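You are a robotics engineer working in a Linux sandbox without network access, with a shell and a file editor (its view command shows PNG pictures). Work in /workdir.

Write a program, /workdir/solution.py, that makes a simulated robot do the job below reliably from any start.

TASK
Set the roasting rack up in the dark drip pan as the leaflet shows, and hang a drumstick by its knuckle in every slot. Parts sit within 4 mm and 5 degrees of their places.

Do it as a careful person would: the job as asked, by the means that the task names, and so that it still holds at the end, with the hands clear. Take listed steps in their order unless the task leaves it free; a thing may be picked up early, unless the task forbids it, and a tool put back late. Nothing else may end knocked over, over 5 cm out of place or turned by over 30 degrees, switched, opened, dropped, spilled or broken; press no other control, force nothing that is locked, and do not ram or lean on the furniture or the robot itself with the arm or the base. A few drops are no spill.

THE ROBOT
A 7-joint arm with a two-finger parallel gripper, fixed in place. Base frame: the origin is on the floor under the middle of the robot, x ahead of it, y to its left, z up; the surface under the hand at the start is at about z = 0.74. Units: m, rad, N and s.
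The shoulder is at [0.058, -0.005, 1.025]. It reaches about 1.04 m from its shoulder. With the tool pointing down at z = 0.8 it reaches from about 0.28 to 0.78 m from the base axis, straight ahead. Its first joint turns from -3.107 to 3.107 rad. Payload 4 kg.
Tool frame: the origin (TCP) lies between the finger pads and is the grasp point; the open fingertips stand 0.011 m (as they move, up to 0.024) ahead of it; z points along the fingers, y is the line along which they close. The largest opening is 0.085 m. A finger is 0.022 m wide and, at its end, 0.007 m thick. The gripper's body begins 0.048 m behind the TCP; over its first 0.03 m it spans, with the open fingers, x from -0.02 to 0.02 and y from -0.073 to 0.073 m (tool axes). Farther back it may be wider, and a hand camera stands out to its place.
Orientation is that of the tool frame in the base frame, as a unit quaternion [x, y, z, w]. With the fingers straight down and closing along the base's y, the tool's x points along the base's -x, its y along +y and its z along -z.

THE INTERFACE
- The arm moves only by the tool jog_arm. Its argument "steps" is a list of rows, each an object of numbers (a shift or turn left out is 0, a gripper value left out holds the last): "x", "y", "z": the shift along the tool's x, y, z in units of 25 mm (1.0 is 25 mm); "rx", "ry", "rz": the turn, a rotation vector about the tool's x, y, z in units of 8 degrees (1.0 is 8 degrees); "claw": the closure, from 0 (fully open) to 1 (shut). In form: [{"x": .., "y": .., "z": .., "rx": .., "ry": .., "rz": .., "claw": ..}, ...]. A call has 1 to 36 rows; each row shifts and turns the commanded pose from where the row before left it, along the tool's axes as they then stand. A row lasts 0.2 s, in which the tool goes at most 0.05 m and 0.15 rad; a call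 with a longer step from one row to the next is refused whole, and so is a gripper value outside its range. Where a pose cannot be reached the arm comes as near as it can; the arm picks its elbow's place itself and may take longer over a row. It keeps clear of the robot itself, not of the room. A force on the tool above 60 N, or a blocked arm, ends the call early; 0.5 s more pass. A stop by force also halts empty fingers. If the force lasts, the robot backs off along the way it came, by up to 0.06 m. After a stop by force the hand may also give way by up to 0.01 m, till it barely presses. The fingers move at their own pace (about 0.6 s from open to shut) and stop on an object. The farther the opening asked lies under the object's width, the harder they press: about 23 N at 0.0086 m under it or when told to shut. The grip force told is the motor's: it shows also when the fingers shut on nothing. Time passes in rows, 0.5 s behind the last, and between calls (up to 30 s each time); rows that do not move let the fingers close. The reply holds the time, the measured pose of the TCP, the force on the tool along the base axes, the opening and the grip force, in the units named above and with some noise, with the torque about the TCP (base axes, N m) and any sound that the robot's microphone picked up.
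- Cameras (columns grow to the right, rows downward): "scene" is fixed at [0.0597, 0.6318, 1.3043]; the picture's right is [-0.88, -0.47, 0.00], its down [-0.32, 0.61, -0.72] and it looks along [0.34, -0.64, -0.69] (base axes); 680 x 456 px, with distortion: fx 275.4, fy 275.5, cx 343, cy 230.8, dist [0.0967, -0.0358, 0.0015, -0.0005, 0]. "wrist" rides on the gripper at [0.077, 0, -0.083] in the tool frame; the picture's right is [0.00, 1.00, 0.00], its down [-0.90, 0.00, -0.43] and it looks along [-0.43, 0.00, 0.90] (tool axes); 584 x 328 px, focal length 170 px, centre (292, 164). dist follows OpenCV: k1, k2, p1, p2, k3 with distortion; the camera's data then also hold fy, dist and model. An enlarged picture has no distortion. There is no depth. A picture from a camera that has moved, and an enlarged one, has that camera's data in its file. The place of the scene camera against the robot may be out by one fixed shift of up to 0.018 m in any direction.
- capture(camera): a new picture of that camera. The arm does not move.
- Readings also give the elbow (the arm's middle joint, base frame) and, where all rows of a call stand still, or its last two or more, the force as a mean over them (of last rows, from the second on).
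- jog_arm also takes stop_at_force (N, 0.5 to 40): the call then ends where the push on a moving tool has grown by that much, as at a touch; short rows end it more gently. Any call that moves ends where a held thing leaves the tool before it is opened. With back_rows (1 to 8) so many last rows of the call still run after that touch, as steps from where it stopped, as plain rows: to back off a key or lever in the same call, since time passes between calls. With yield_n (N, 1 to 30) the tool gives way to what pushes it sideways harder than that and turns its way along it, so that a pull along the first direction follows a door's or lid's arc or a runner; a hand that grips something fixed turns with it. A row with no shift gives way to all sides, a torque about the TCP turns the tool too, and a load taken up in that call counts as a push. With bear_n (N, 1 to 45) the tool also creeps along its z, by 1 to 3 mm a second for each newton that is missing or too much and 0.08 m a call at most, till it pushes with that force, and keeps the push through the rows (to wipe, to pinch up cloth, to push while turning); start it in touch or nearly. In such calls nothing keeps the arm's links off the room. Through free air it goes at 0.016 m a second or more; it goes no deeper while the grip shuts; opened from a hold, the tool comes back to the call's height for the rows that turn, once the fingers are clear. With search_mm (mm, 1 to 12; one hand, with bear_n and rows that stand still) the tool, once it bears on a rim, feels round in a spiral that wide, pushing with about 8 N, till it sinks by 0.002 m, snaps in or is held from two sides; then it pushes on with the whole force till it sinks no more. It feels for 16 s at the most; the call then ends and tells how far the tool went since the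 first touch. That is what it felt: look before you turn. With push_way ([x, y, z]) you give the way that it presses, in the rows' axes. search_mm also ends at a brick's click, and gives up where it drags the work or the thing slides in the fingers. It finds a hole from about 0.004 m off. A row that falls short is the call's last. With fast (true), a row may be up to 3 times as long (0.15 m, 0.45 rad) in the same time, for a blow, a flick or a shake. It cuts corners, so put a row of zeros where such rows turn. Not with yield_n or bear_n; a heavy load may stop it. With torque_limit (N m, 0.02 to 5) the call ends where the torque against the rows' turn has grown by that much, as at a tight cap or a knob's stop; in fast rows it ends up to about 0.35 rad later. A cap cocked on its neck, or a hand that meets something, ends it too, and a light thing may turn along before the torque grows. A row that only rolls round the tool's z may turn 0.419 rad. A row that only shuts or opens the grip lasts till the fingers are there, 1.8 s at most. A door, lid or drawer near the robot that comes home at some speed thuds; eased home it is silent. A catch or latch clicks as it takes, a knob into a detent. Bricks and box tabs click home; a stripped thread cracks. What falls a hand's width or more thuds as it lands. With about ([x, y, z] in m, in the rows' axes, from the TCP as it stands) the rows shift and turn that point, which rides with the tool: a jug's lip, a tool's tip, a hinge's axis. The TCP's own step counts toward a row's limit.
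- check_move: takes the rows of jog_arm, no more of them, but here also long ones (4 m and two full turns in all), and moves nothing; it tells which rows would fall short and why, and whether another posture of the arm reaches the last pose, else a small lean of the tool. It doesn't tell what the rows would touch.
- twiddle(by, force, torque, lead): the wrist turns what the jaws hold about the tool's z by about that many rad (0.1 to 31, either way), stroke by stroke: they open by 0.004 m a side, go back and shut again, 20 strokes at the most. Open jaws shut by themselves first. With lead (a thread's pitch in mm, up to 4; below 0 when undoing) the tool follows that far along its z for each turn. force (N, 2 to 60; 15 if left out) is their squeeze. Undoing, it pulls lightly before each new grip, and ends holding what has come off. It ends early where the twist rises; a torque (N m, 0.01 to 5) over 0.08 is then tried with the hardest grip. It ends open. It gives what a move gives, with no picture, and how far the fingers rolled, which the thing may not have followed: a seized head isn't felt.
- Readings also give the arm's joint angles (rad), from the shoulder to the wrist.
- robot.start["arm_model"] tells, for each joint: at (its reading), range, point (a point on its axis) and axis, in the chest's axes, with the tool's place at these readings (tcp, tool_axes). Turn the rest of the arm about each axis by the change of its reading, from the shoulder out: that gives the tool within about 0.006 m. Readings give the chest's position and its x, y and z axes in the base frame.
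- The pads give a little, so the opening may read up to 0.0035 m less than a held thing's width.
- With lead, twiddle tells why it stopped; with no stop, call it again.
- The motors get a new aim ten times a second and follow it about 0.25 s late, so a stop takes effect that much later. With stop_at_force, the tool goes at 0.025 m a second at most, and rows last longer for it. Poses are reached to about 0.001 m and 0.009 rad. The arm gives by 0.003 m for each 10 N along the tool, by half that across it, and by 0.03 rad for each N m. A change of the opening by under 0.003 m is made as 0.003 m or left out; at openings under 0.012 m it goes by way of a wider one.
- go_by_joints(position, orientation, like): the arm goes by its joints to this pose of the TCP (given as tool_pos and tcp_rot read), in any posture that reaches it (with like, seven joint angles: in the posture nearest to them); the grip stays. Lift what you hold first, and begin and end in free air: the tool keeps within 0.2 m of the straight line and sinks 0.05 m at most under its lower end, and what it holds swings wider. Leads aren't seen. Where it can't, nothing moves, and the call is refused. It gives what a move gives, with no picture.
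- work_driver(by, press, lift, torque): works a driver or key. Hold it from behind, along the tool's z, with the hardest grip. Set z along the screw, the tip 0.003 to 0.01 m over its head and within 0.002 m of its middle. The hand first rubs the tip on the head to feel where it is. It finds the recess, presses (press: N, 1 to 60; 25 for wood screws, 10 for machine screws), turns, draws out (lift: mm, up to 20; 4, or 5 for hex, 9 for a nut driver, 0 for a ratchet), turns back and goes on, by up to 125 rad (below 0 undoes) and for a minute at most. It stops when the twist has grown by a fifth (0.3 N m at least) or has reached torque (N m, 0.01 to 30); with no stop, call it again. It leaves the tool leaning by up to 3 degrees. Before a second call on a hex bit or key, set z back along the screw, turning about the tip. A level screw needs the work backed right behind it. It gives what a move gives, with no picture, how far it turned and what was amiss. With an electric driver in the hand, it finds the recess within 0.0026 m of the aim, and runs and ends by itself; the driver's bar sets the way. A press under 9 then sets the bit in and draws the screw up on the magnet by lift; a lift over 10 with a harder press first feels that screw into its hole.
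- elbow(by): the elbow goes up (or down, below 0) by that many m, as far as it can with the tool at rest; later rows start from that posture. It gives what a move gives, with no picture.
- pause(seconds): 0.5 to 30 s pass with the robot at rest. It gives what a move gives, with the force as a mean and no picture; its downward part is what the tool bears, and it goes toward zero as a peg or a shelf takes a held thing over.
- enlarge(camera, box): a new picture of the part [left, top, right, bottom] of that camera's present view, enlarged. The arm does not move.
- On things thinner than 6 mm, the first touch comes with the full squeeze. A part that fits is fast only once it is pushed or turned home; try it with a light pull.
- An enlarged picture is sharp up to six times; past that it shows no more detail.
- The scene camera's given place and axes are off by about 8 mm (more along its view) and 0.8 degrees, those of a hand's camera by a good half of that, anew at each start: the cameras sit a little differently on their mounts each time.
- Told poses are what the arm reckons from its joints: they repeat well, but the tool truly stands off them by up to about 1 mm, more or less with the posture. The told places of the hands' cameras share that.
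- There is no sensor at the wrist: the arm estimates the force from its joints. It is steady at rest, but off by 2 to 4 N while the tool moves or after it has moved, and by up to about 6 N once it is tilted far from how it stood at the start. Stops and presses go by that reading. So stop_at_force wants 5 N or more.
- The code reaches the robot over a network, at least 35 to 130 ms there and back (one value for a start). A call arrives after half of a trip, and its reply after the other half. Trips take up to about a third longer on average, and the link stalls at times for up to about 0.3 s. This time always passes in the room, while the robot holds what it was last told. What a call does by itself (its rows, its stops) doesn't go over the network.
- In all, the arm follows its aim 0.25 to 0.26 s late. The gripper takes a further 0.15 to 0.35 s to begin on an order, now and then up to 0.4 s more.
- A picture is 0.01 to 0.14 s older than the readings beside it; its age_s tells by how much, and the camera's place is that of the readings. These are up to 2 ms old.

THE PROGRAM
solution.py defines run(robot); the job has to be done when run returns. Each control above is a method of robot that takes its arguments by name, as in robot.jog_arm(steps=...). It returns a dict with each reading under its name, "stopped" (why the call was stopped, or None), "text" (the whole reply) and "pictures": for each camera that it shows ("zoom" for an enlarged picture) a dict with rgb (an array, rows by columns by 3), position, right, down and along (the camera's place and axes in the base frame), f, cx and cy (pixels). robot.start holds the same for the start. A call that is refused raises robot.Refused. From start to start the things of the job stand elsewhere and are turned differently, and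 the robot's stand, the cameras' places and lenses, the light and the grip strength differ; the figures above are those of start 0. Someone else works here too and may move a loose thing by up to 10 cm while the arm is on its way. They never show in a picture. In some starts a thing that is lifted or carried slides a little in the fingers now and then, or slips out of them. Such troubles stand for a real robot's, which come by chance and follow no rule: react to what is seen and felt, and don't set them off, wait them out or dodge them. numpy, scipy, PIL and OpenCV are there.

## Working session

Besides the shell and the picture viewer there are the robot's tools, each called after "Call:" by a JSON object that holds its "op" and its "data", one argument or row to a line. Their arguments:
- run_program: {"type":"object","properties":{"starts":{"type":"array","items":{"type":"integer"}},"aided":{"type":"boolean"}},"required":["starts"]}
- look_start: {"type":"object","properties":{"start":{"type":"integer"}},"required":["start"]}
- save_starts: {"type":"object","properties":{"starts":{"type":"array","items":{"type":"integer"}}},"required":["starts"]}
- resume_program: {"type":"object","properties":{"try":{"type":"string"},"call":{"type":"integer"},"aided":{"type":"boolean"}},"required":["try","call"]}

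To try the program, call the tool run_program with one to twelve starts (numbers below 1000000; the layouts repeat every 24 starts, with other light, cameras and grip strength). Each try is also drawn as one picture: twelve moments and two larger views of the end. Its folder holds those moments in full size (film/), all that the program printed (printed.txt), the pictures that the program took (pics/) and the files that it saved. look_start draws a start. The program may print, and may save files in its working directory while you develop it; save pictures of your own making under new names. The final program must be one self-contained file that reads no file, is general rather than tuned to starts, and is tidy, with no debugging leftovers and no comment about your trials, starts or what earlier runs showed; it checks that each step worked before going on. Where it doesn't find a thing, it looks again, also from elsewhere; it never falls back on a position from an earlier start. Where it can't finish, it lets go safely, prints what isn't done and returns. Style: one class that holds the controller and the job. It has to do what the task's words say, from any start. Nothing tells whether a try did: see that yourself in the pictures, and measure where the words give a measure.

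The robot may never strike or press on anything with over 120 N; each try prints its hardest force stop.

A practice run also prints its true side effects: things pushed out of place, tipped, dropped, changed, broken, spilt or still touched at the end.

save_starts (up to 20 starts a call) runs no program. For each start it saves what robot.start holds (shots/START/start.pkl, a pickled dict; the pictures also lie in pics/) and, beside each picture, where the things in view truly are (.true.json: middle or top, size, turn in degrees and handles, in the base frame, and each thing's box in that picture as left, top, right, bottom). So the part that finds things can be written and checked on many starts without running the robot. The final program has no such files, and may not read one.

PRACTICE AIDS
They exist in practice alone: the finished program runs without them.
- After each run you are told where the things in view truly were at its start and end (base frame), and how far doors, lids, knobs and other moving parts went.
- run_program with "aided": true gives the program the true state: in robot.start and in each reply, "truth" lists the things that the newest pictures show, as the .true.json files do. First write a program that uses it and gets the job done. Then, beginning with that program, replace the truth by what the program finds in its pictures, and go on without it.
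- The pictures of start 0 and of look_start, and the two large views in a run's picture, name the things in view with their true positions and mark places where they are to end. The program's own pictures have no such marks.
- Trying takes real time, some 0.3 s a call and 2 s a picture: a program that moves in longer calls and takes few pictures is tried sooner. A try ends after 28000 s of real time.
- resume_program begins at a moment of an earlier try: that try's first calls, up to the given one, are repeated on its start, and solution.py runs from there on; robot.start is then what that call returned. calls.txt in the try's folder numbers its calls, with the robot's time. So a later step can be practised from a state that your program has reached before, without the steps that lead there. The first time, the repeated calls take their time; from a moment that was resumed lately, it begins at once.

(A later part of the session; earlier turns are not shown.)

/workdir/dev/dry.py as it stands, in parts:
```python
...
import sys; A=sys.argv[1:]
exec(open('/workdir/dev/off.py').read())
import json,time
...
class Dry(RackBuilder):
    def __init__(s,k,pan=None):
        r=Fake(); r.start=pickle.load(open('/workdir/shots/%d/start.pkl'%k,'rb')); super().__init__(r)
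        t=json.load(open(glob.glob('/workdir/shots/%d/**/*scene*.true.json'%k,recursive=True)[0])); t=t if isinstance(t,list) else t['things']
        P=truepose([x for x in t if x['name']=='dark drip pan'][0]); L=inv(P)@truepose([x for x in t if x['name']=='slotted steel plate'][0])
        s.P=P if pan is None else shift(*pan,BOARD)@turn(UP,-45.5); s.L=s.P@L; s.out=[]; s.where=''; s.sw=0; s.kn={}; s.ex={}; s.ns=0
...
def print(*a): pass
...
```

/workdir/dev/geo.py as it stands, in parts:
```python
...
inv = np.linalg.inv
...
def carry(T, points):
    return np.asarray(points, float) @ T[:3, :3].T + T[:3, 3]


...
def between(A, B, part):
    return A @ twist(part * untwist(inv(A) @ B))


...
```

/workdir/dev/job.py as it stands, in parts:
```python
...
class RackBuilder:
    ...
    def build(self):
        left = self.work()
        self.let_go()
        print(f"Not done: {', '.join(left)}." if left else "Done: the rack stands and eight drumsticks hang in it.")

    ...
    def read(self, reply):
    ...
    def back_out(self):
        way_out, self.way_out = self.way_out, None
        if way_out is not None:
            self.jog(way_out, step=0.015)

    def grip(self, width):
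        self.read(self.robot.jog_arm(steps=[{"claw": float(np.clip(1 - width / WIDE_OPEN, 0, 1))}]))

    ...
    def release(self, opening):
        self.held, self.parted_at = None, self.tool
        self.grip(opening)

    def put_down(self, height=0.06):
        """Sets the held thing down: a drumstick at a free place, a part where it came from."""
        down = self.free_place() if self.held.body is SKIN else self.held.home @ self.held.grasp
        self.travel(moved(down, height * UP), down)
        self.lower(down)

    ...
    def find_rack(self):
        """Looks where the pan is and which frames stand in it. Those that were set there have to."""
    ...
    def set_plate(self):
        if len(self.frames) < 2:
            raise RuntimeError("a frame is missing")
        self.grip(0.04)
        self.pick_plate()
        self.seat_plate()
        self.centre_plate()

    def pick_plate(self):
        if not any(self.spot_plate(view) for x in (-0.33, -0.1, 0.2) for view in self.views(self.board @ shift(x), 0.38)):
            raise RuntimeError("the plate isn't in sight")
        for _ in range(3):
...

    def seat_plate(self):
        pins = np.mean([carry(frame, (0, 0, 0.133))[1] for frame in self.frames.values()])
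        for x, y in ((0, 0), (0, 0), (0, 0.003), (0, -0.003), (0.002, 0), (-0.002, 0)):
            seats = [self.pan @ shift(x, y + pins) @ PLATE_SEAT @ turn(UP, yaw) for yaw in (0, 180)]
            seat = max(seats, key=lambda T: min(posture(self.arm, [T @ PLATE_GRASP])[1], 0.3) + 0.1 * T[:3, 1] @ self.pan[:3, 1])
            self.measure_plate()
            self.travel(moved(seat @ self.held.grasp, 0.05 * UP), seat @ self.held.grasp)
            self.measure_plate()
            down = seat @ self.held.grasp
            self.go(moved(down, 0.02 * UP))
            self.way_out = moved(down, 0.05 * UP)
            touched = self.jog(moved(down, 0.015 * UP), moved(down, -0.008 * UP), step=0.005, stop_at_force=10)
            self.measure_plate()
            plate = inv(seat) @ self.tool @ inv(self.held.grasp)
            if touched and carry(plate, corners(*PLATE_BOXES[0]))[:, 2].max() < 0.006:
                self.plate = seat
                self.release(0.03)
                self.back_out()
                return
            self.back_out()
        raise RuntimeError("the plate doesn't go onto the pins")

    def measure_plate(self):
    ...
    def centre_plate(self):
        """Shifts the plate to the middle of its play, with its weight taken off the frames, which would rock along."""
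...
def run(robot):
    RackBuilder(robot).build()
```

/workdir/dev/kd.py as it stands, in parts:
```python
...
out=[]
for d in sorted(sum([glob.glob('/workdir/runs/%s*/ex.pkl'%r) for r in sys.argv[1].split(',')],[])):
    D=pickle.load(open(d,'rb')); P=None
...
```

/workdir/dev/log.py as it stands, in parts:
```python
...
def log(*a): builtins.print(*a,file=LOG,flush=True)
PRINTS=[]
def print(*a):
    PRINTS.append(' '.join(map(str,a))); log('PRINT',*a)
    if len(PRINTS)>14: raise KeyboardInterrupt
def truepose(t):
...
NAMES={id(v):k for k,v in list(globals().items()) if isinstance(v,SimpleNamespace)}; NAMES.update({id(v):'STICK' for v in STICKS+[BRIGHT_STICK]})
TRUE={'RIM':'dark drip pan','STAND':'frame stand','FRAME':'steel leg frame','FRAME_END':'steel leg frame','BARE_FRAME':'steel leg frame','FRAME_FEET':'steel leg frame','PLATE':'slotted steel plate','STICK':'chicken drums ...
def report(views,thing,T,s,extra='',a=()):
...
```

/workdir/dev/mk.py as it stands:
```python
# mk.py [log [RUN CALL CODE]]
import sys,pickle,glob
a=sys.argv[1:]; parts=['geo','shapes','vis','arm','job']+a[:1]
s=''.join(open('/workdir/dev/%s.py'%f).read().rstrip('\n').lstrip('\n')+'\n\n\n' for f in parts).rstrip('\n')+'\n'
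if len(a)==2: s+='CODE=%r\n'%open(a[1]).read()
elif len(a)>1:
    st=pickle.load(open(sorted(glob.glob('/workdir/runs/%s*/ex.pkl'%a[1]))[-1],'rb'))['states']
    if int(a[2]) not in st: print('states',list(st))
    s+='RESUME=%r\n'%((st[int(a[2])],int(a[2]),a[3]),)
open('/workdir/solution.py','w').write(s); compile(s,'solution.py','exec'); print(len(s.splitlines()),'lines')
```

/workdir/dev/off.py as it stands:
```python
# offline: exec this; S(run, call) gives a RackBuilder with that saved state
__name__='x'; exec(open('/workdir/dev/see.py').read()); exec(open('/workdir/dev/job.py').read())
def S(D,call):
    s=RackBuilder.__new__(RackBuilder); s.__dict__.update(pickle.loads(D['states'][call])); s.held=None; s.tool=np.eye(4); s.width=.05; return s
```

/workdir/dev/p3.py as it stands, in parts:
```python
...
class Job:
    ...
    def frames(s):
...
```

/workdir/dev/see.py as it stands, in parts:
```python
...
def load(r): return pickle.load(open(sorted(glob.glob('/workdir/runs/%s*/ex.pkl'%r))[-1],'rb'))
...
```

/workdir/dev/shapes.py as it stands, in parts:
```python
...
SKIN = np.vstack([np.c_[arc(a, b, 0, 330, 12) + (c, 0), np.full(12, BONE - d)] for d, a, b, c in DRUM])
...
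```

```bash
cd /workdir; cat > /tmp/a.py <<'E'
exec(open('/workdir/dev/off.py').read())
import json
for d in sorted(sum([glob.glob('/workdir/runs/%s*/ex.pkl'%r) for r in ('025','026','029','031','037')],[])):
    D=pickle.load(open(d,'rb')); k=int(d.split('start')[1].split('/')[0])%24
    t=json.load(open(glob.glob('/workdir/shots/%d/**/*scene*.true.json'%k,recursive=True)[0])); t=t if isinstance(t,list) else t['things']
    out=set()
    for p in D['pics'][:9]:
        for x in p['truth']:
            same=[o for o in t if o['name']==x['name']]
            if same and len(same)>={'chicken drumstick':8,'steel leg frame':2}.get(x['name'],1):
                m=min(np.linalg.norm(np.subtract(o['centre'],x['centre'])) for o in same)
                if m>.004: out.add((x['name'],round(m,3)))
    if out: print(d,out)
print('checked')
E
python /tmp/a.py
```

```text
checked
```

```bash
cd /workdir; python - <<'E'
import sys; sys.path.insert(0,'/workdir/dev'); from ed import *
sub('job','''        self.pick_plate()
        self.seat_plate()
        self.centre_plate()
''','''        self.pick_plate()
        if not self.seat_plate():
            self.put_down()
            self.find_rack()
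            raise RuntimeError("the plate doesn't go onto the pins")
        self.centre_plate()
''')
sub('job','''    def seat_plate(self):
''','''    def seat_plate(self):
        """Lowers the held plate over the pins. Tells whether it came to lie on the frames."""
''')
sub('job','''                self.release(0.03)
                self.back_out()
                return
            self.back_out()
        raise RuntimeError("the plate doesn't go onto the pins")
''','''                self.release(0.03)
                self.back_out()
                return True
            self.back_out()
        return False
''')
sub('log','if len(PRINTS)>14:','if len(PRINTS)>globals().get("MAXP",14):')
E
cat > dev/t_drop2.py <<'E'
import __main__
run.__globals__['MAXP']=26
rng=np.random.default_rng(int(s.robot.start['pictures']['wrist']['rgb'].sum()))
n=[0]
def slip():
    n[0]+=1; log('    DROP at',np.rint(1000*carry(inv(s.pan),s.tool[:3,3])),'lean %.0f'%np.degrees(np.arccos(-s.tool[2,2])))
    h=s.held; s.held=None; s.grip(s.width+0.012); s.robot.pause(seconds=1); s.grip(0.0365); s.held=h
    if s.width>0.0385: log('    still held'); return
    s.held=None; s.parted_at=s.tool; raise RuntimeError('(drop)')
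sw,go=s.swing,s.go
def swing(q,*a):
    if s.held and s.held.body is SKIN and not a and n[0]<5 and rng.random()<0.13:
        sw(s.joints+(q-s.joints)*rng.uniform(0.05,1)); slip()
    sw(q,*a)
def go2(*w,**k):
    if s.held and s.held.body is SKIN and n[0]<5 and sys._getframe(1).f_code.co_name=='hang' and rng.random()<0.05:
        go(between(s.tool,w[-1],rng.uniform(.1,.9)),**k); slip()
    go(*w,**k)
s.swing,s.go=swing,go2
s.build()
E
python dev/mk.py log dev/t_drop2.py
```

```text
1566 lines
```

Call:
{"op": "run_program", "data": {
  "starts": [75,77,78,79,80,81,82,83],
  "aided": true
}}

```text
start 75: the program did not end by itself; ended at 3709 s after 1807 calls; force stops 0; side effects: none; picture: runs/039_start75/film.png
truly, at the start (base frame, m): dark drip pan middle [0.549, 0.345, 0.767], turned -46.0 degrees; steel leg frame middle [0.783, 0.085, 0.824], turned -46.0 degrees; steel leg frame middle [0.841, 0.14, 0.824], turned -46.0 degrees; slotted steel plate middle [0.223, 0.649, 0.764], turned -52.0 degrees; chicken drumstick middle [0.334, 0.408, 0.77], turned 47.0 degrees; chicken drumstick middle [0.391, 0.455, 0.77], turned 44.0 degrees; chicken drumstick middle [0.441, 0.505, 0.77], turned 40.0 degrees; chicken drumstick middle [0.501, 0.558, 0.77], turned 43.0 degrees; chicken drumstick middle [0.606, 0.128, 0.77], turned -141.0 degrees; chicken drumstick middle [0.651, 0.182, 0.77], turned -135.0 degrees; chicken drumstick middle [0.712, 0.231, 0.77], turned -137.0 degrees; chicken drumstick middle [0.763, 0.281, 0.77], turned -132.0 degrees; green cutting board middle [0.549, 0.345, 0.746], turned -46.0 degrees
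truly, at the end (base frame, m): dark drip pan middle [0.549, 0.346, 0.767], turned -46.0 degrees; steel leg frame middle [0.637, 0.431, 0.822], turned -46.0 degrees; steel leg frame middle [0.461, 0.261, 0.822], turned -46.0 degrees; slotted steel plate middle [0.549, 0.347, 0.89], turned -46.0 degrees; chicken drumstick middle [0.464, 0.314, 0.834], turned -46.0 degrees; chicken drumstick middle [0.504, 0.353, 0.834], turned -44.0 degrees; chicken drumstick middle [0.544, 0.392, 0.834], turned -46.0 degrees; chicken drumstick middle [0.585, 0.432, 0.834], turned -46.0 degrees; chicken drumstick middle [0.553, 0.302, 0.834], turned 134.0 degrees; chicken drumstick middle [0.594, 0.341, 0.834], turned -45.0 degrees; chicken drumstick middle [0.743, 0.362, 0.766], turned 6.0 degrees; chicken drumstick middle [0.635, 0.38, 0.834], turned -45.0 degrees; green cutting board middle [0.549, 0.345, 0.746], turned -46.0 degrees
a drumstick: (drop) | a drumstick: (drop) | a drumstick: (drop) | a drumstick: (drop) | a drumstick: it lay badly and has to be laid down anew | a drumstick: no drumstick is in reach | a drumstick: no drumstick is in reach | a drumstick: no drumstick is in reach | a drumstick: no drumstick is in reach | a drumstick: no drumstick is in reach | a drumstick: the fingers didn't close on it | a drumsti

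start 77: the program ran to its end; ended at 1049 s after 633 calls; force stops 0; side effects: none; picture: runs/039_start77/film.png
truly, at the start (base frame, m): dark drip pan middle [0.523, 0.24, 0.767], turned -46.0 degrees; steel leg frame middle [0.759, -0.019, 0.824], turned -46.0 degrees; steel leg frame middle [0.816, 0.036, 0.824], turned -46.0 degrees; slotted steel plate middle [0.245, 0.497, 0.764], turned -28.0 degrees; chicken drumstick middle [0.309, 0.302, 0.77], turned 47.0 degrees; chicken drumstick middle [0.365, 0.349, 0.77], turned 44.0 degrees; chicken drumstick middle [0.415, 0.399, 0.77], turned 40.0 degrees; chicken drumstick middle [0.474, 0.452, 0.77], turned 43.0 degrees; chicken drumstick middle [0.582, 0.023, 0.77], turned -140.0 degrees; chicken drumstick middle [0.626, 0.077, 0.77], turned -134.0 degrees; chicken drumstick middle [0.687, 0.127, 0.77], turned -136.0 degrees; chicken drumstick middle [0.737, 0.177, 0.77], turned -132.0 degrees; green cutting board middle [0.523, 0.24, 0.746], turned -46.0 degrees; frame stand middle [0.789, 0.01, 0.767], turned -46.0 degrees
truly, at the end (base frame, m): dark drip pan middle [0.523, 0.24, 0.767], turned -46.0 degrees; steel leg frame middle [0.435, 0.155, 0.822], turned -46.0 degrees; steel leg frame middle [0.61, 0.326, 0.822], turned -46.0 degrees; slotted steel plate middle [0.523, 0.241, 0.89], turned -46.0 degrees; chicken drumstick middle [0.438, 0.208, 0.834], turned -47.0 degrees; chicken drumstick middle [0.476, 0.248, 0.834], turned -46.0 degrees; chicken drumstick middle [0.517, 0.285, 0.834], turned -45.0 degrees; chicken drumstick middle [0.559, 0.325, 0.834], turned -46.0 degrees; chicken drumstick middle [0.527, 0.195, 0.834], turned -46.0 degrees; chicken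 drumstick middle [0.568, 0.234, 0.834], turned -46.0 degrees; chicken drumstick middle [0.488, 0.157, 0.834], turned 133.0 degrees; chicken drumstick middle [0.608, 0.273, 0.834], turned -46.0 degrees; green cutting board middle [0.523, 0.24, 0.746], turned -46.0 degrees; frame stand middle [0.789, 0.01, 0.767], turned -46.0 degrees; drumstick rack leaflet middle [0.808, 0.433, 0.873], turned -40.0 degrees
a drumstick: (drop) | a drumstick: it lay badly and has to be laid down anew | a drumstick: (drop) | a drumstick: it slid in the fingers | a drumstick: there is no free way | a drumstick: (drop) | a drumstick: it lay badly and has to be laid down anew | a drumstick: it lay badly and has to be laid down anew | Done: the rack stands and eight drumsticks hang in it.

start 78: the program ran to its end; ended at 1076 s after 664 calls; force stops 0; side effects: none; picture: runs/039_start78/film.png
truly, at the start (base frame, m): dark drip pan middle [0.423, 0.335, 0.767], turned -46.0 degrees; steel leg frame middle [0.659, 0.076, 0.824], turned -46.0 degrees; steel leg frame middle [0.717, 0.132, 0.824], turned -46.0 degrees; slotted steel plate middle [0.178, 0.584, 0.764], turned -46.0 degrees; chicken drumstick middle [0.208, 0.396, 0.77], turned 47.0 degrees; chicken drumstick middle [0.264, 0.443, 0.77], turned 45.0 degrees; chicken drumstick middle [0.314, 0.493, 0.77], turned 40.0 degrees; chicken drumstick middle [0.373, 0.547, 0.77], turned 44.0 degrees; chicken drumstick middle [0.482, 0.118, 0.77], turned -140.0 degrees; chicken drumstick middle [0.526, 0.172, 0.77], turned -134.0 degrees; chicken drumstick middle [0.588, 0.222, 0.77], turned -136.0 degrees; chicken drumstick middle [0.637, 0.273, 0.77], turned -132.0 degrees; frame stand middle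 [0.689, 0.106, 0.767], turned -46.0 degrees; green cutting board middle [0.423, 0.335, 0.746], turned -46.0 degrees
truly, at the end (base frame, m): dark drip pan middle [0.423, 0.335, 0.767], turned -45.0 degrees; steel leg frame middle [0.336, 0.249, 0.822], turned -45.0 degrees; steel leg frame middle [0.51, 0.42, 0.822], turned -45.0 degrees; slotted steel plate middle [0.423, 0.335, 0.89], turned -46.0 degrees; chicken drumstick middle [0.339, 0.302, 0.834], turned -46.0 degrees; chicken drumstick middle [0.378, 0.342, 0.834], turned -46.0 degrees; chicken drumstick middle [0.419, 0.38, 0.834], turned -45.0 degrees; chicken drumstick middle [0.458, 0.419, 0.834], turned -46.0 degrees; chicken drumstick middle [0.428, 0.29, 0.834], turned -45.0 degrees; chicken drumstick middle [0.389, 0.25, 0.834], turned -46.0 degrees; chicken drumstick middle [0.467, 0.328, 0.834], turned -45.0 degrees; chicken drumstick middle [0.508, 0.368, 0.834], turned -45.0 degrees; green cutting board middle [0.423, 0.335, 0.746], turned -46.0 degrees; drumstick rack leaflet middle [0.644, 0.552, 0.873], turned -54.0 degrees; frame stand middle [0.689, 0.106, 0.767], turned -46.0 degrees
a drumstick: (drop) | a drumstick: it lay badly and has to be laid down anew | a drumstick: (drop) | a drumstick: there is no free way | a drumstick: (drop) | a drumstick: it lay badly and has to be laid down anew | a drumstick: (drop) | a drumstick: (drop) | a drumstick: it lay badly and has to be laid down anew | Done: the rack stands and eight drumsticks hang in it.

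start 79: the program ran to its end; ended at 976 s after 622 calls; force stops 0; side effects: none; picture: runs/039_start79/film.png
truly, at the start (base frame, m): dark drip pan middle [0.551, 0.304, 0.767], turned -46.0 degrees; steel leg frame middle [0.788, 0.046, 0.824], turned -46.0 degrees; steel leg frame middle [0.845, 0.102, 0.824], turned -46.0 degrees; slotted steel plate middle [0.219, 0.561, 0.764], turned -138.0 degrees; chicken drumstick middle [0.336, 0.365, 0.77], turned 48.0 degrees; chicken drumstick middle [0.392, 0.412, 0.77], turned 45.0 degrees; chicken drumstick middle [0.442, 0.463, 0.77], turned 40.0 degrees; chicken drumstick middle [0.501, 0.516, 0.77], turned 44.0 degrees; chicken drumstick middle [0.611, 0.088, 0.77], turned -140.0 degrees; chicken drumstick middle [0.655, 0.142, 0.77], turned -134.0 degrees; chicken drumstick middle [0.716, 0.192, 0.77], turned -136.0 degrees; chicken drumstick middle [0.766, 0.242, 0.77], turned -132.0 degrees
truly, at the end (base frame, m): dark drip pan middle [0.551, 0.305, 0.767], turned -45.0 degrees; steel leg frame middle [0.638, 0.39, 0.822], turned -45.0 degrees; steel leg frame middle [0.464, 0.219, 0.822], turned -45.0 degrees; slotted steel plate middle [0.551, 0.305, 0.89], turned 134.0 degrees; chicken drumstick middle [0.466, 0.271, 0.834], turned -46.0 degrees; chicken drumstick middle [0.506, 0.312, 0.834], turned -45.0 degrees; chicken drumstick middle [0.546, 0.351, 0.834], turned -46.0 degrees; chicken drumstick middle [0.586, 0.39, 0.834], turned -45.0 degrees; chicken drumstick middle [0.516, 0.22, 0.834], turned -46.0 degrees; chicken drumstick middle [0.557, 0.259, 0.834], turned -45.0 degrees; chicken drumstick middle [0.597, 0.3, 0.834], turned -44.0 degrees; chicken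 drumstick middle [0.637, 0.338, 0.834], turned -45.0 degrees; green cutting board middle [0.551, 0.304, 0.746], turned -46.0 degrees; drumstick rack leaflet middle [0.761, 0.54, 0.873], turned -55.0 degrees; frame stand middle [0.818, 0.076, 0.767], turned -45.0 degrees
a drumstick: (drop) | a drumstick: (drop) | a drumstick: there is no free way | a drumstick: (drop) | a drumstick: there is no free way | Done: the rack stands and eight drumsticks hang in it.

start 80: the program ran to its end; ended at 2168 s after 985 calls; force stops 0; side effects: none; picture: runs/039_start80/film.png
truly, at the start (base frame, m): dark drip pan middle [0.447, 0.31, 0.767], turned -46.0 degrees; steel leg frame middle [0.682, 0.05, 0.824], turned -46.0 degrees; steel leg frame middle [0.739, 0.106, 0.824], turned -46.0 degrees; slotted steel plate middle [0.205, 0.562, 0.764], turned -46.0 degrees; chicken drumstick middle [0.233, 0.373, 0.77], turned 47.0 degrees; chicken drumstick middle [0.289, 0.42, 0.77], turned 44.0 degrees; chicken drumstick middle [0.34, 0.47, 0.77], turned 39.0 degrees; chicken drumstick middle [0.4, 0.523, 0.77], turned 43.0 degrees; chicken drumstick middle [0.505, 0.093, 0.77], turned -141.0 degrees; chicken drumstick middle [0.55, 0.147, 0.77], turned -135.0 degrees; chicken drumstick middle [0.611, 0.196, 0.77], turned -137.0 degrees; chicken drumstick middle [0.661, 0.247, 0.77], turned -132.0 degrees; frame stand middle [0.712, 0.079, 0.767], turned -46.0 degrees; green cutting board middle [0.447, 0.31, 0.746], turned -46.0 degrees
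truly, at the end (base frame, m): dark drip pan middle [0.447, 0.311, 0.767], turned -46.0 degrees; steel leg frame middle [0.359, 0.227, 0.822], turned -46.0 degrees; steel leg frame middle [0.535, 0.395, 0.822], turned -46.0 degrees; slotted steel plate middle [0.448, 0.311, 0.89], turned -46.0 degrees; chicken drumstick middle [0.402, 0.318, 0.834], turned -46.0 degrees; chicken drumstick middle [0.442, 0.356, 0.834], turned -46.0 degrees; chicken drumstick middle [0.484, 0.395, 0.834], turned -46.0 degrees; chicken drumstick middle [0.362, 0.278, 0.834], turned 134.0 degrees; chicken drumstick middle [0.453, 0.265, 0.834], turned -47.0 degrees; chicken drumstick middle [0.412, 0.226, 0.834], turned 134.0 degrees; chicken drumstick middle [0.492, 0.304, 0.834], turned -46.0 degrees; chicken drumstick middle [0.533, 0.344, 0.834], turned -45.0 degrees; green cutting board middle [0.447, 0.31, 0.746], turned -46.0 degrees; drumstick rack leaflet middle [0.619, 0.624, 0.873], turned -33.0 degrees; frame stand middle [0.712, 0.079, 0.767], turned -46.0 degrees
the plate: it slipped out of the fingers | a drumstick: (drop) | a drumstick: (drop) | a drumstick: it slipped out of the fingers | a drumstick: it lay badly and has to be laid down anew | a drumstick: (drop) | a drumstick: (drop) | a drumstick: (drop) | a drumstick: it lay badly and has to be laid down anew | Done: the rack stands and eight drumsticks hang in it.

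start 81: the program ran to its end; ended at 637 s after 201 calls; force stops 0; side effects: dr leg0 on the floor; picture: runs/039_start81/film.png
truly, at the start (base frame, m): dark drip pan middle [0.553, 0.233, 0.767], turned -45.0 degrees; steel leg frame middle [0.791, -0.024, 0.824], turned -45.0 degrees; steel leg frame middle [0.848, 0.033, 0.824], turned -45.0 degrees; slotted steel plate middle [0.234, 0.484, 0.764], turned 106.0 degrees; chicken drumstick middle [0.337, 0.293, 0.77], turned 48.0 degrees; chicken drumstick middle [0.393, 0.34, 0.77], turned 45.0 degrees; chicken drumstick middle [0.442, 0.391, 0.77], turned 40.0 degrees; chicken drumstick middle [0.501, 0.445, 0.77], turned 44.0 degrees; chicken drumstick middle [0.613, 0.017, 0.77], turned -140.0 degrees; chicken drumstick middle [0.657, 0.072, 0.77], turned -134.0 degrees; chicken drumstick middle [0.718, 0.122, 0.77], turned -136.0 degrees; chicken drumstick middle [0.768, 0.173, 0.77], turned -131.0 degrees; green cutting board middle [0.553, 0.233, 0.746], turned -45.0 degrees
truly, at the end (base frame, m): dark drip pan middle [0.553, 0.233, 0.767], turned -45.0 degrees; steel leg frame middle [0.638, 0.318, 0.823], turned -45.0 degrees; slotted steel plate middle [0.234, 0.484, 0.764], turned 106.0 degrees; chicken drumstick middle [0.337, 0.293, 0.77], turned 48.0 degrees; chicken drumstick middle [0.393, 0.34, 0.77], turned 45.0 degrees; chicken drumstick middle [0.442, 0.391, 0.77], turned 40.0 degrees; chicken drumstick middle [0.501, 0.445, 0.77], turned 44.0 degrees; chicken drumstick middle [0.613, 0.017, 0.77], turned -140.0 degrees; chicken drumstick middle [0.657, 0.072, 0.77], turned -134.0 degrees; chicken drumstick middle [0.718, 0.122, 0.77], turned -136.0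 degrees; chicken drumstick middle [0.768, 0.173, 0.77], turned -131.0 degrees; green cutting board middle [0.553, 0.233, 0.746], turned -45.0 degrees; drumstick rack leaflet middle [0.711, 0.543, 0.873], turned -47.0 degrees
the near frame: the pan or a frame in it isn't in sight | the near frame: no frame is in reach | the near frame: no frame is in reach | the near frame: no frame is in reach | the near frame: no frame is in reach | Not done: the near frame and all that follows it.

start 82: the program did not end by itself; ended at 4833 s after 2028 calls; force stops 0; side effects: dr stick3 was dropped, not set down; dr stick2 was dropped, not set down; picture: runs/039_start82/film.png
truly, at the start (base frame, m): dark drip pan middle [0.545, 0.216, 0.767], turned -44.0 degrees; steel leg frame middle [0.789, -0.035, 0.824], turned -44.0 degrees; steel leg frame middle [0.845, 0.023, 0.824], turned -44.0 degrees; slotted steel plate middle [0.231, 0.513, 0.764], turned -23.0 degrees; chicken drumstick middle [0.328, 0.27, 0.77], turned 49.0 degrees; chicken drumstick middle [0.383, 0.319, 0.77], turned 46.0 degrees; chicken drumstick middle [0.431, 0.371, 0.77], turned 42.0 degrees; chicken drumstick middle [0.489, 0.426, 0.77], turned 45.0 degrees; chicken drumstick middle [0.611, 0.001, 0.77], turned -138.0 degrees; chicken drumstick middle [0.653, 0.057, 0.77], turned -132.0 degrees; chicken drumstick middle [0.713, 0.108, 0.77], turned -135.0 degrees; chicken drumstick middle [0.761, 0.16, 0.77], turned -130.0 degrees; frame stand middle [0.818, -0.005, 0.767], turned -44.0 degrees; green cutting board middle [0.545, 0.216, 0.746], turned -44.0 degrees
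truly, at the end (base frame, m): dark drip pan middle [0.544, 0.216, 0.767], turned -44.0 degrees; steel leg frame middle [0.459, 0.128, 0.822], turned -44.0 degrees; steel leg frame middle [0.629, 0.304, 0.822], turned -44.0 degrees; slotted steel plate middle [0.545, 0.216, 0.89], turned -44.0 degrees; chicken drumstick middle [0.538, 0.262, 0.834], turned -44.0 degrees; chicken drumstick middle [0.578, 0.302, 0.834], turned -44.0 degrees; chicken drumstick middle [0.655, 0.447, 0.759], turned -153.0 degrees; chicken drumstick middle [0.549, 0.402, 0.766], turned 132.0 degrees; chicken drumstick middle [0.59, 0.211, 0.834], turned -44.0 degrees; chicken drumstick middle [0.629, 0.251, 0.834], turned -45.0 degrees; chicken drumstick middle [0.46, 0.182, 0.834], turned -44.0 degrees; chicken drumstick middle [0.499, 0.222, 0.834], turned -44.0 degrees; green cutting board middle [0.545, 0.216, 0.746], turned -44.0 degrees; drumstick rack leaflet middle [0.79, 0.465, 0.873], turned -51.0 degrees
a drumstick: (drop) | a drumstick: (drop) | a drumstick: (drop) | a drumstick: (drop) | a drumstick: no drumstick is in reach | a drumstick: no drumstick is in reach | a drumstick: no drumstick is in reach | a drumstick: no drumstick is in reach | a drumstick: no drumstick is in reach | a drumstick: no drumstick is in reach | a drumstick: no drumstick is in reach | a drumstick: no drumstick is in

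start 83: the program ran to its end; ended at 1121 s after 662 calls; force stops 0; side effects: none; picture: runs/039_start83/film.png
truly, at the start (base frame, m): dark drip pan middle [0.535, 0.353, 0.767], turned -45.0 degrees; steel leg frame middle [0.773, 0.096, 0.824], turned -45.0 degrees; steel leg frame middle [0.83, 0.152, 0.824], turned -45.0 degrees; slotted steel plate middle [0.246, 0.668, 0.764], turned -71.0 degrees; chicken drumstick middle [0.32, 0.412, 0.77], turned 48.0 degrees; chicken drumstick middle [0.375, 0.46, 0.77], turned 45.0 degrees; chicken drumstick middle [0.425, 0.511, 0.77], turned 40.0 degrees; chicken drumstick middle [0.484, 0.564, 0.77], turned 44.0 degrees; chicken drumstick middle [0.596, 0.136, 0.77], turned -140.0 degrees; chicken drumstick middle [0.639, 0.191, 0.77], turned -134.0 degrees; chicken drumstick middle [0.7, 0.241, 0.77], turned -136.0 degrees; chicken drumstick middle [0.75, 0.292, 0.77], turned -131.0 degrees; green cutting board middle [0.535, 0.353, 0.746], turned -45.0 degrees
truly, at the end (base frame, m): dark drip pan middle [0.535, 0.353, 0.767], turned -45.0 degrees; steel leg frame middle [0.621, 0.439, 0.822], turned -45.0 degrees; steel leg frame middle [0.448, 0.267, 0.822], turned -45.0 degrees; slotted steel plate middle [0.535, 0.354, 0.89], turned -45.0 degrees; chicken drumstick middle [0.45, 0.32, 0.834], turned -45.0 degrees; chicken drumstick middle [0.489, 0.358, 0.834], turned -45.0 degrees; chicken drumstick middle [0.529, 0.398, 0.834], turned -45.0 degrees; chicken drumstick middle [0.568, 0.438, 0.834], turned -45.0 degrees; chicken drumstick middle [0.539, 0.308, 0.834], turned -45.0 degrees; chicken drumstick middle [0.579, 0.348, 0.834], turned -45.0 degrees; chicken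 drumstick middle [0.619, 0.387, 0.834], turned -45.0 degrees; chicken drumstick middle [0.5, 0.269, 0.834], turned -46.0 degrees; green cutting board middle [0.535, 0.353, 0.746], turned -45.0 degrees; drumstick rack leaflet middle [0.805, 0.476, 0.873], turned -44.0 degrees; frame stand middle [0.803, 0.125, 0.767], turned -45.0 degrees
a drumstick: (drop) | a drumstick: it lay badly and has to be laid down anew | a drumstick: (drop) | a drumstick: it lay badly and has to be laid down anew | a drumstick: (drop) | a drumstick: it lay badly and has to be laid down anew | a drumstick: (drop) | Done: the rack stands and eight drumsticks hang in it.
```

```bash
cd /workdir
for k in 75 82; do tail -3 runs/039_start$k/log.txt | cut -c1-150; tail -3 runs/039_start$k/printed.txt | cut -c1-200; tail -2 runs/039_start$k/calls.txt | cut -c1-200; ls runs/039_start$k; done; awk '/^set_frame \[-1/{p=1} p{print; if(++n>24) exit}' runs/039_start81/log.txt | cut -c1-130
```

```text
    sticks 867 1 true 1 [36]
PRINT Trouble with a drumstick: no drumstick is in reach
END t=3709 calls=1807 pics=868 real=3374 cpu=495
a drumstick: (drop) | a drumstick: (drop) | a drumstick: (drop) | a drumstick: (drop) | a drumstick: it lay badly and has to be laid down anew | a drumstick: no drumstick is in reach | a drumstick: no
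1806 3709.3 s go_by_joints
1807 3709.4 s capture
calls.txt
ex.pkl
film
film.png
log.txt
pics
printed.txt
solution.py
    sticks 931 0 true 2 
PRINT Trouble with a drumstick: no drumstick is in reach
END t=4833 calls=2028 pics=932 real=4117 cpu=684
a drumstick: (drop) | a drumstick: (drop) | a drumstick: (drop) | a drumstick: (drop) | a drumstick: no drumstick is in reach | a drumstick: no drumstick is in reach | a drumstick: no drumstick is in 
2027 4833.0 s go_by_joints
2028 4833.1 s capture
calls.txt
ex.pkl
film
film.png
log.txt
pics
printed.txt
solution.py
set_frame [-1.0] t=76 call=39
pick_frame [-1.0] t=76 call=39
    fit 14 STAND spot_stand 0.91 [-0.1 -0.4  0.1  0.   0.  -0.1] 
    fit 14 FRAME fit_frame 0.27 [-0.1 82.2 -0.4 -0.7  0.  -0.1] 
    fit 14 FRAME fit_frame 0.76 [-0.2  2.  -0.4  2.  -0.  -0.1] 
    hold 0 [350. -11.   5.]
    fit 15 STAND spot_stand 0.92 [-0.2 -1.2  0.1  0.   0.  -0.1] 
    fit 15 FRAME fit_frame 0.16 [ 0.  81.3 -0.4  0.  -0.  -0.1] 
    fit 15 FRAME fit_frame 0.80 [-0.4  1.4 -0.4  1.9 -0.  -0. ] 
    took w 6.7 F 25.8
seat_frame [-1.0] t=94 call=48
    fit 16 FRAME_END measure_frame 0.92 [-3.5 -0.7 19.7 -0.2 -0.4 -0.2] 
    fit 17 RIM hold_over_pan 0.77 [-0.6 -0.5  0.1  0.   0.  -0.2] 
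    STOP 104.5 stopped in row 5: the force on the tool changed by as much as was asked; the commanded pose now lies on the row's l
    fit 18 FRAME_END measure_frame 0.61 [-13.5  -1.9  -2.    0.    3.8  -0.1] 
    fit 19 RIM hold_over_pan 0.90 [-0.7 -0.2  0.1  0.   0.  -0.1] 
    STOP 114.0 stopped in row 8: the force on the tool changed by as much as was asked; the commanded pose now lies on the row's l
    MOVED steel leg frame [0.21, -0.144, 0.028] -61.0 90
    fit 20 RIM spot_pan 0.93 [-0.3  0.4  0.1  0.   0.  -0. ] 
    fit 20 RIM spot_pan 4.00 [-0.6 -0.1  0.1  0.   0.  -0.1] 
    fit 20 FRAME fit_frame 0.64 [-0.4  1.6 -0.4  1.  -0.  -0.1] 
    fit 20 FRAME fit_frame 0.34 [  -0.9 -242.3   -0.4   -1.9    0.    -0.1] 
    fit 21 RIM spot_pan 0.93 [-0.3  0.1  0.1  0.   0.  -0.1] 
    fit 21 RIM spot_pan 4.00 [-0.3 -0.2  0.1  0.   0.  -0.1] 
    fit 21 FRAME fit_frame 0.90 [ 0.1  1.5 -0.4  1.2 -0.  -0.2] 
```

```bash
cd /workdir && wc -l dev/*.py
```

```text
   147 dev/arm.py
    42 dev/base.py
     8 dev/cal.py
   162 dev/core.py
    17 dev/cp.py
    68 dev/dry.py
    13 dev/ed.py
    15 dev/eg.py
    10 dev/end.py
    37 dev/ex1.py
    10 dev/exh.py
    28 dev/ff.py
    24 dev/ff2.py
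    25 dev/fp.py
    75 dev/geo.py
    31 dev/inh.py
   854 dev/job.py
    12 dev/kd.py
    34 dev/kin.py
    21 dev/kn.py
    22 dev/kv.py
    18 dev/ky.py
    33 dev/lab.py
   106 dev/log.py
    10 dev/mk.py
    12 dev/mont.py
    13 dev/multi.py
    14 dev/mv.py
     4 dev/off.py
   183 dev/p1.py
   217 dev/p2.py
   211 dev/p3.py
    32 dev/plan_test.py
    97 dev/proto.py
    32 dev/see.py
   169 dev/shapes.py
     6 dev/show.py
    16 dev/sl.py
     8 dev/so.py
    23 dev/sp.py
     9 dev/sp2.py
    13 dev/sp3.py
     8 dev/sp4.py
    13 dev/st.py
    20 dev/t_drop.py
    20 dev/t_drop2.py
    15 dev/tp.py
   214 dev/vis.py
  3171 total
```

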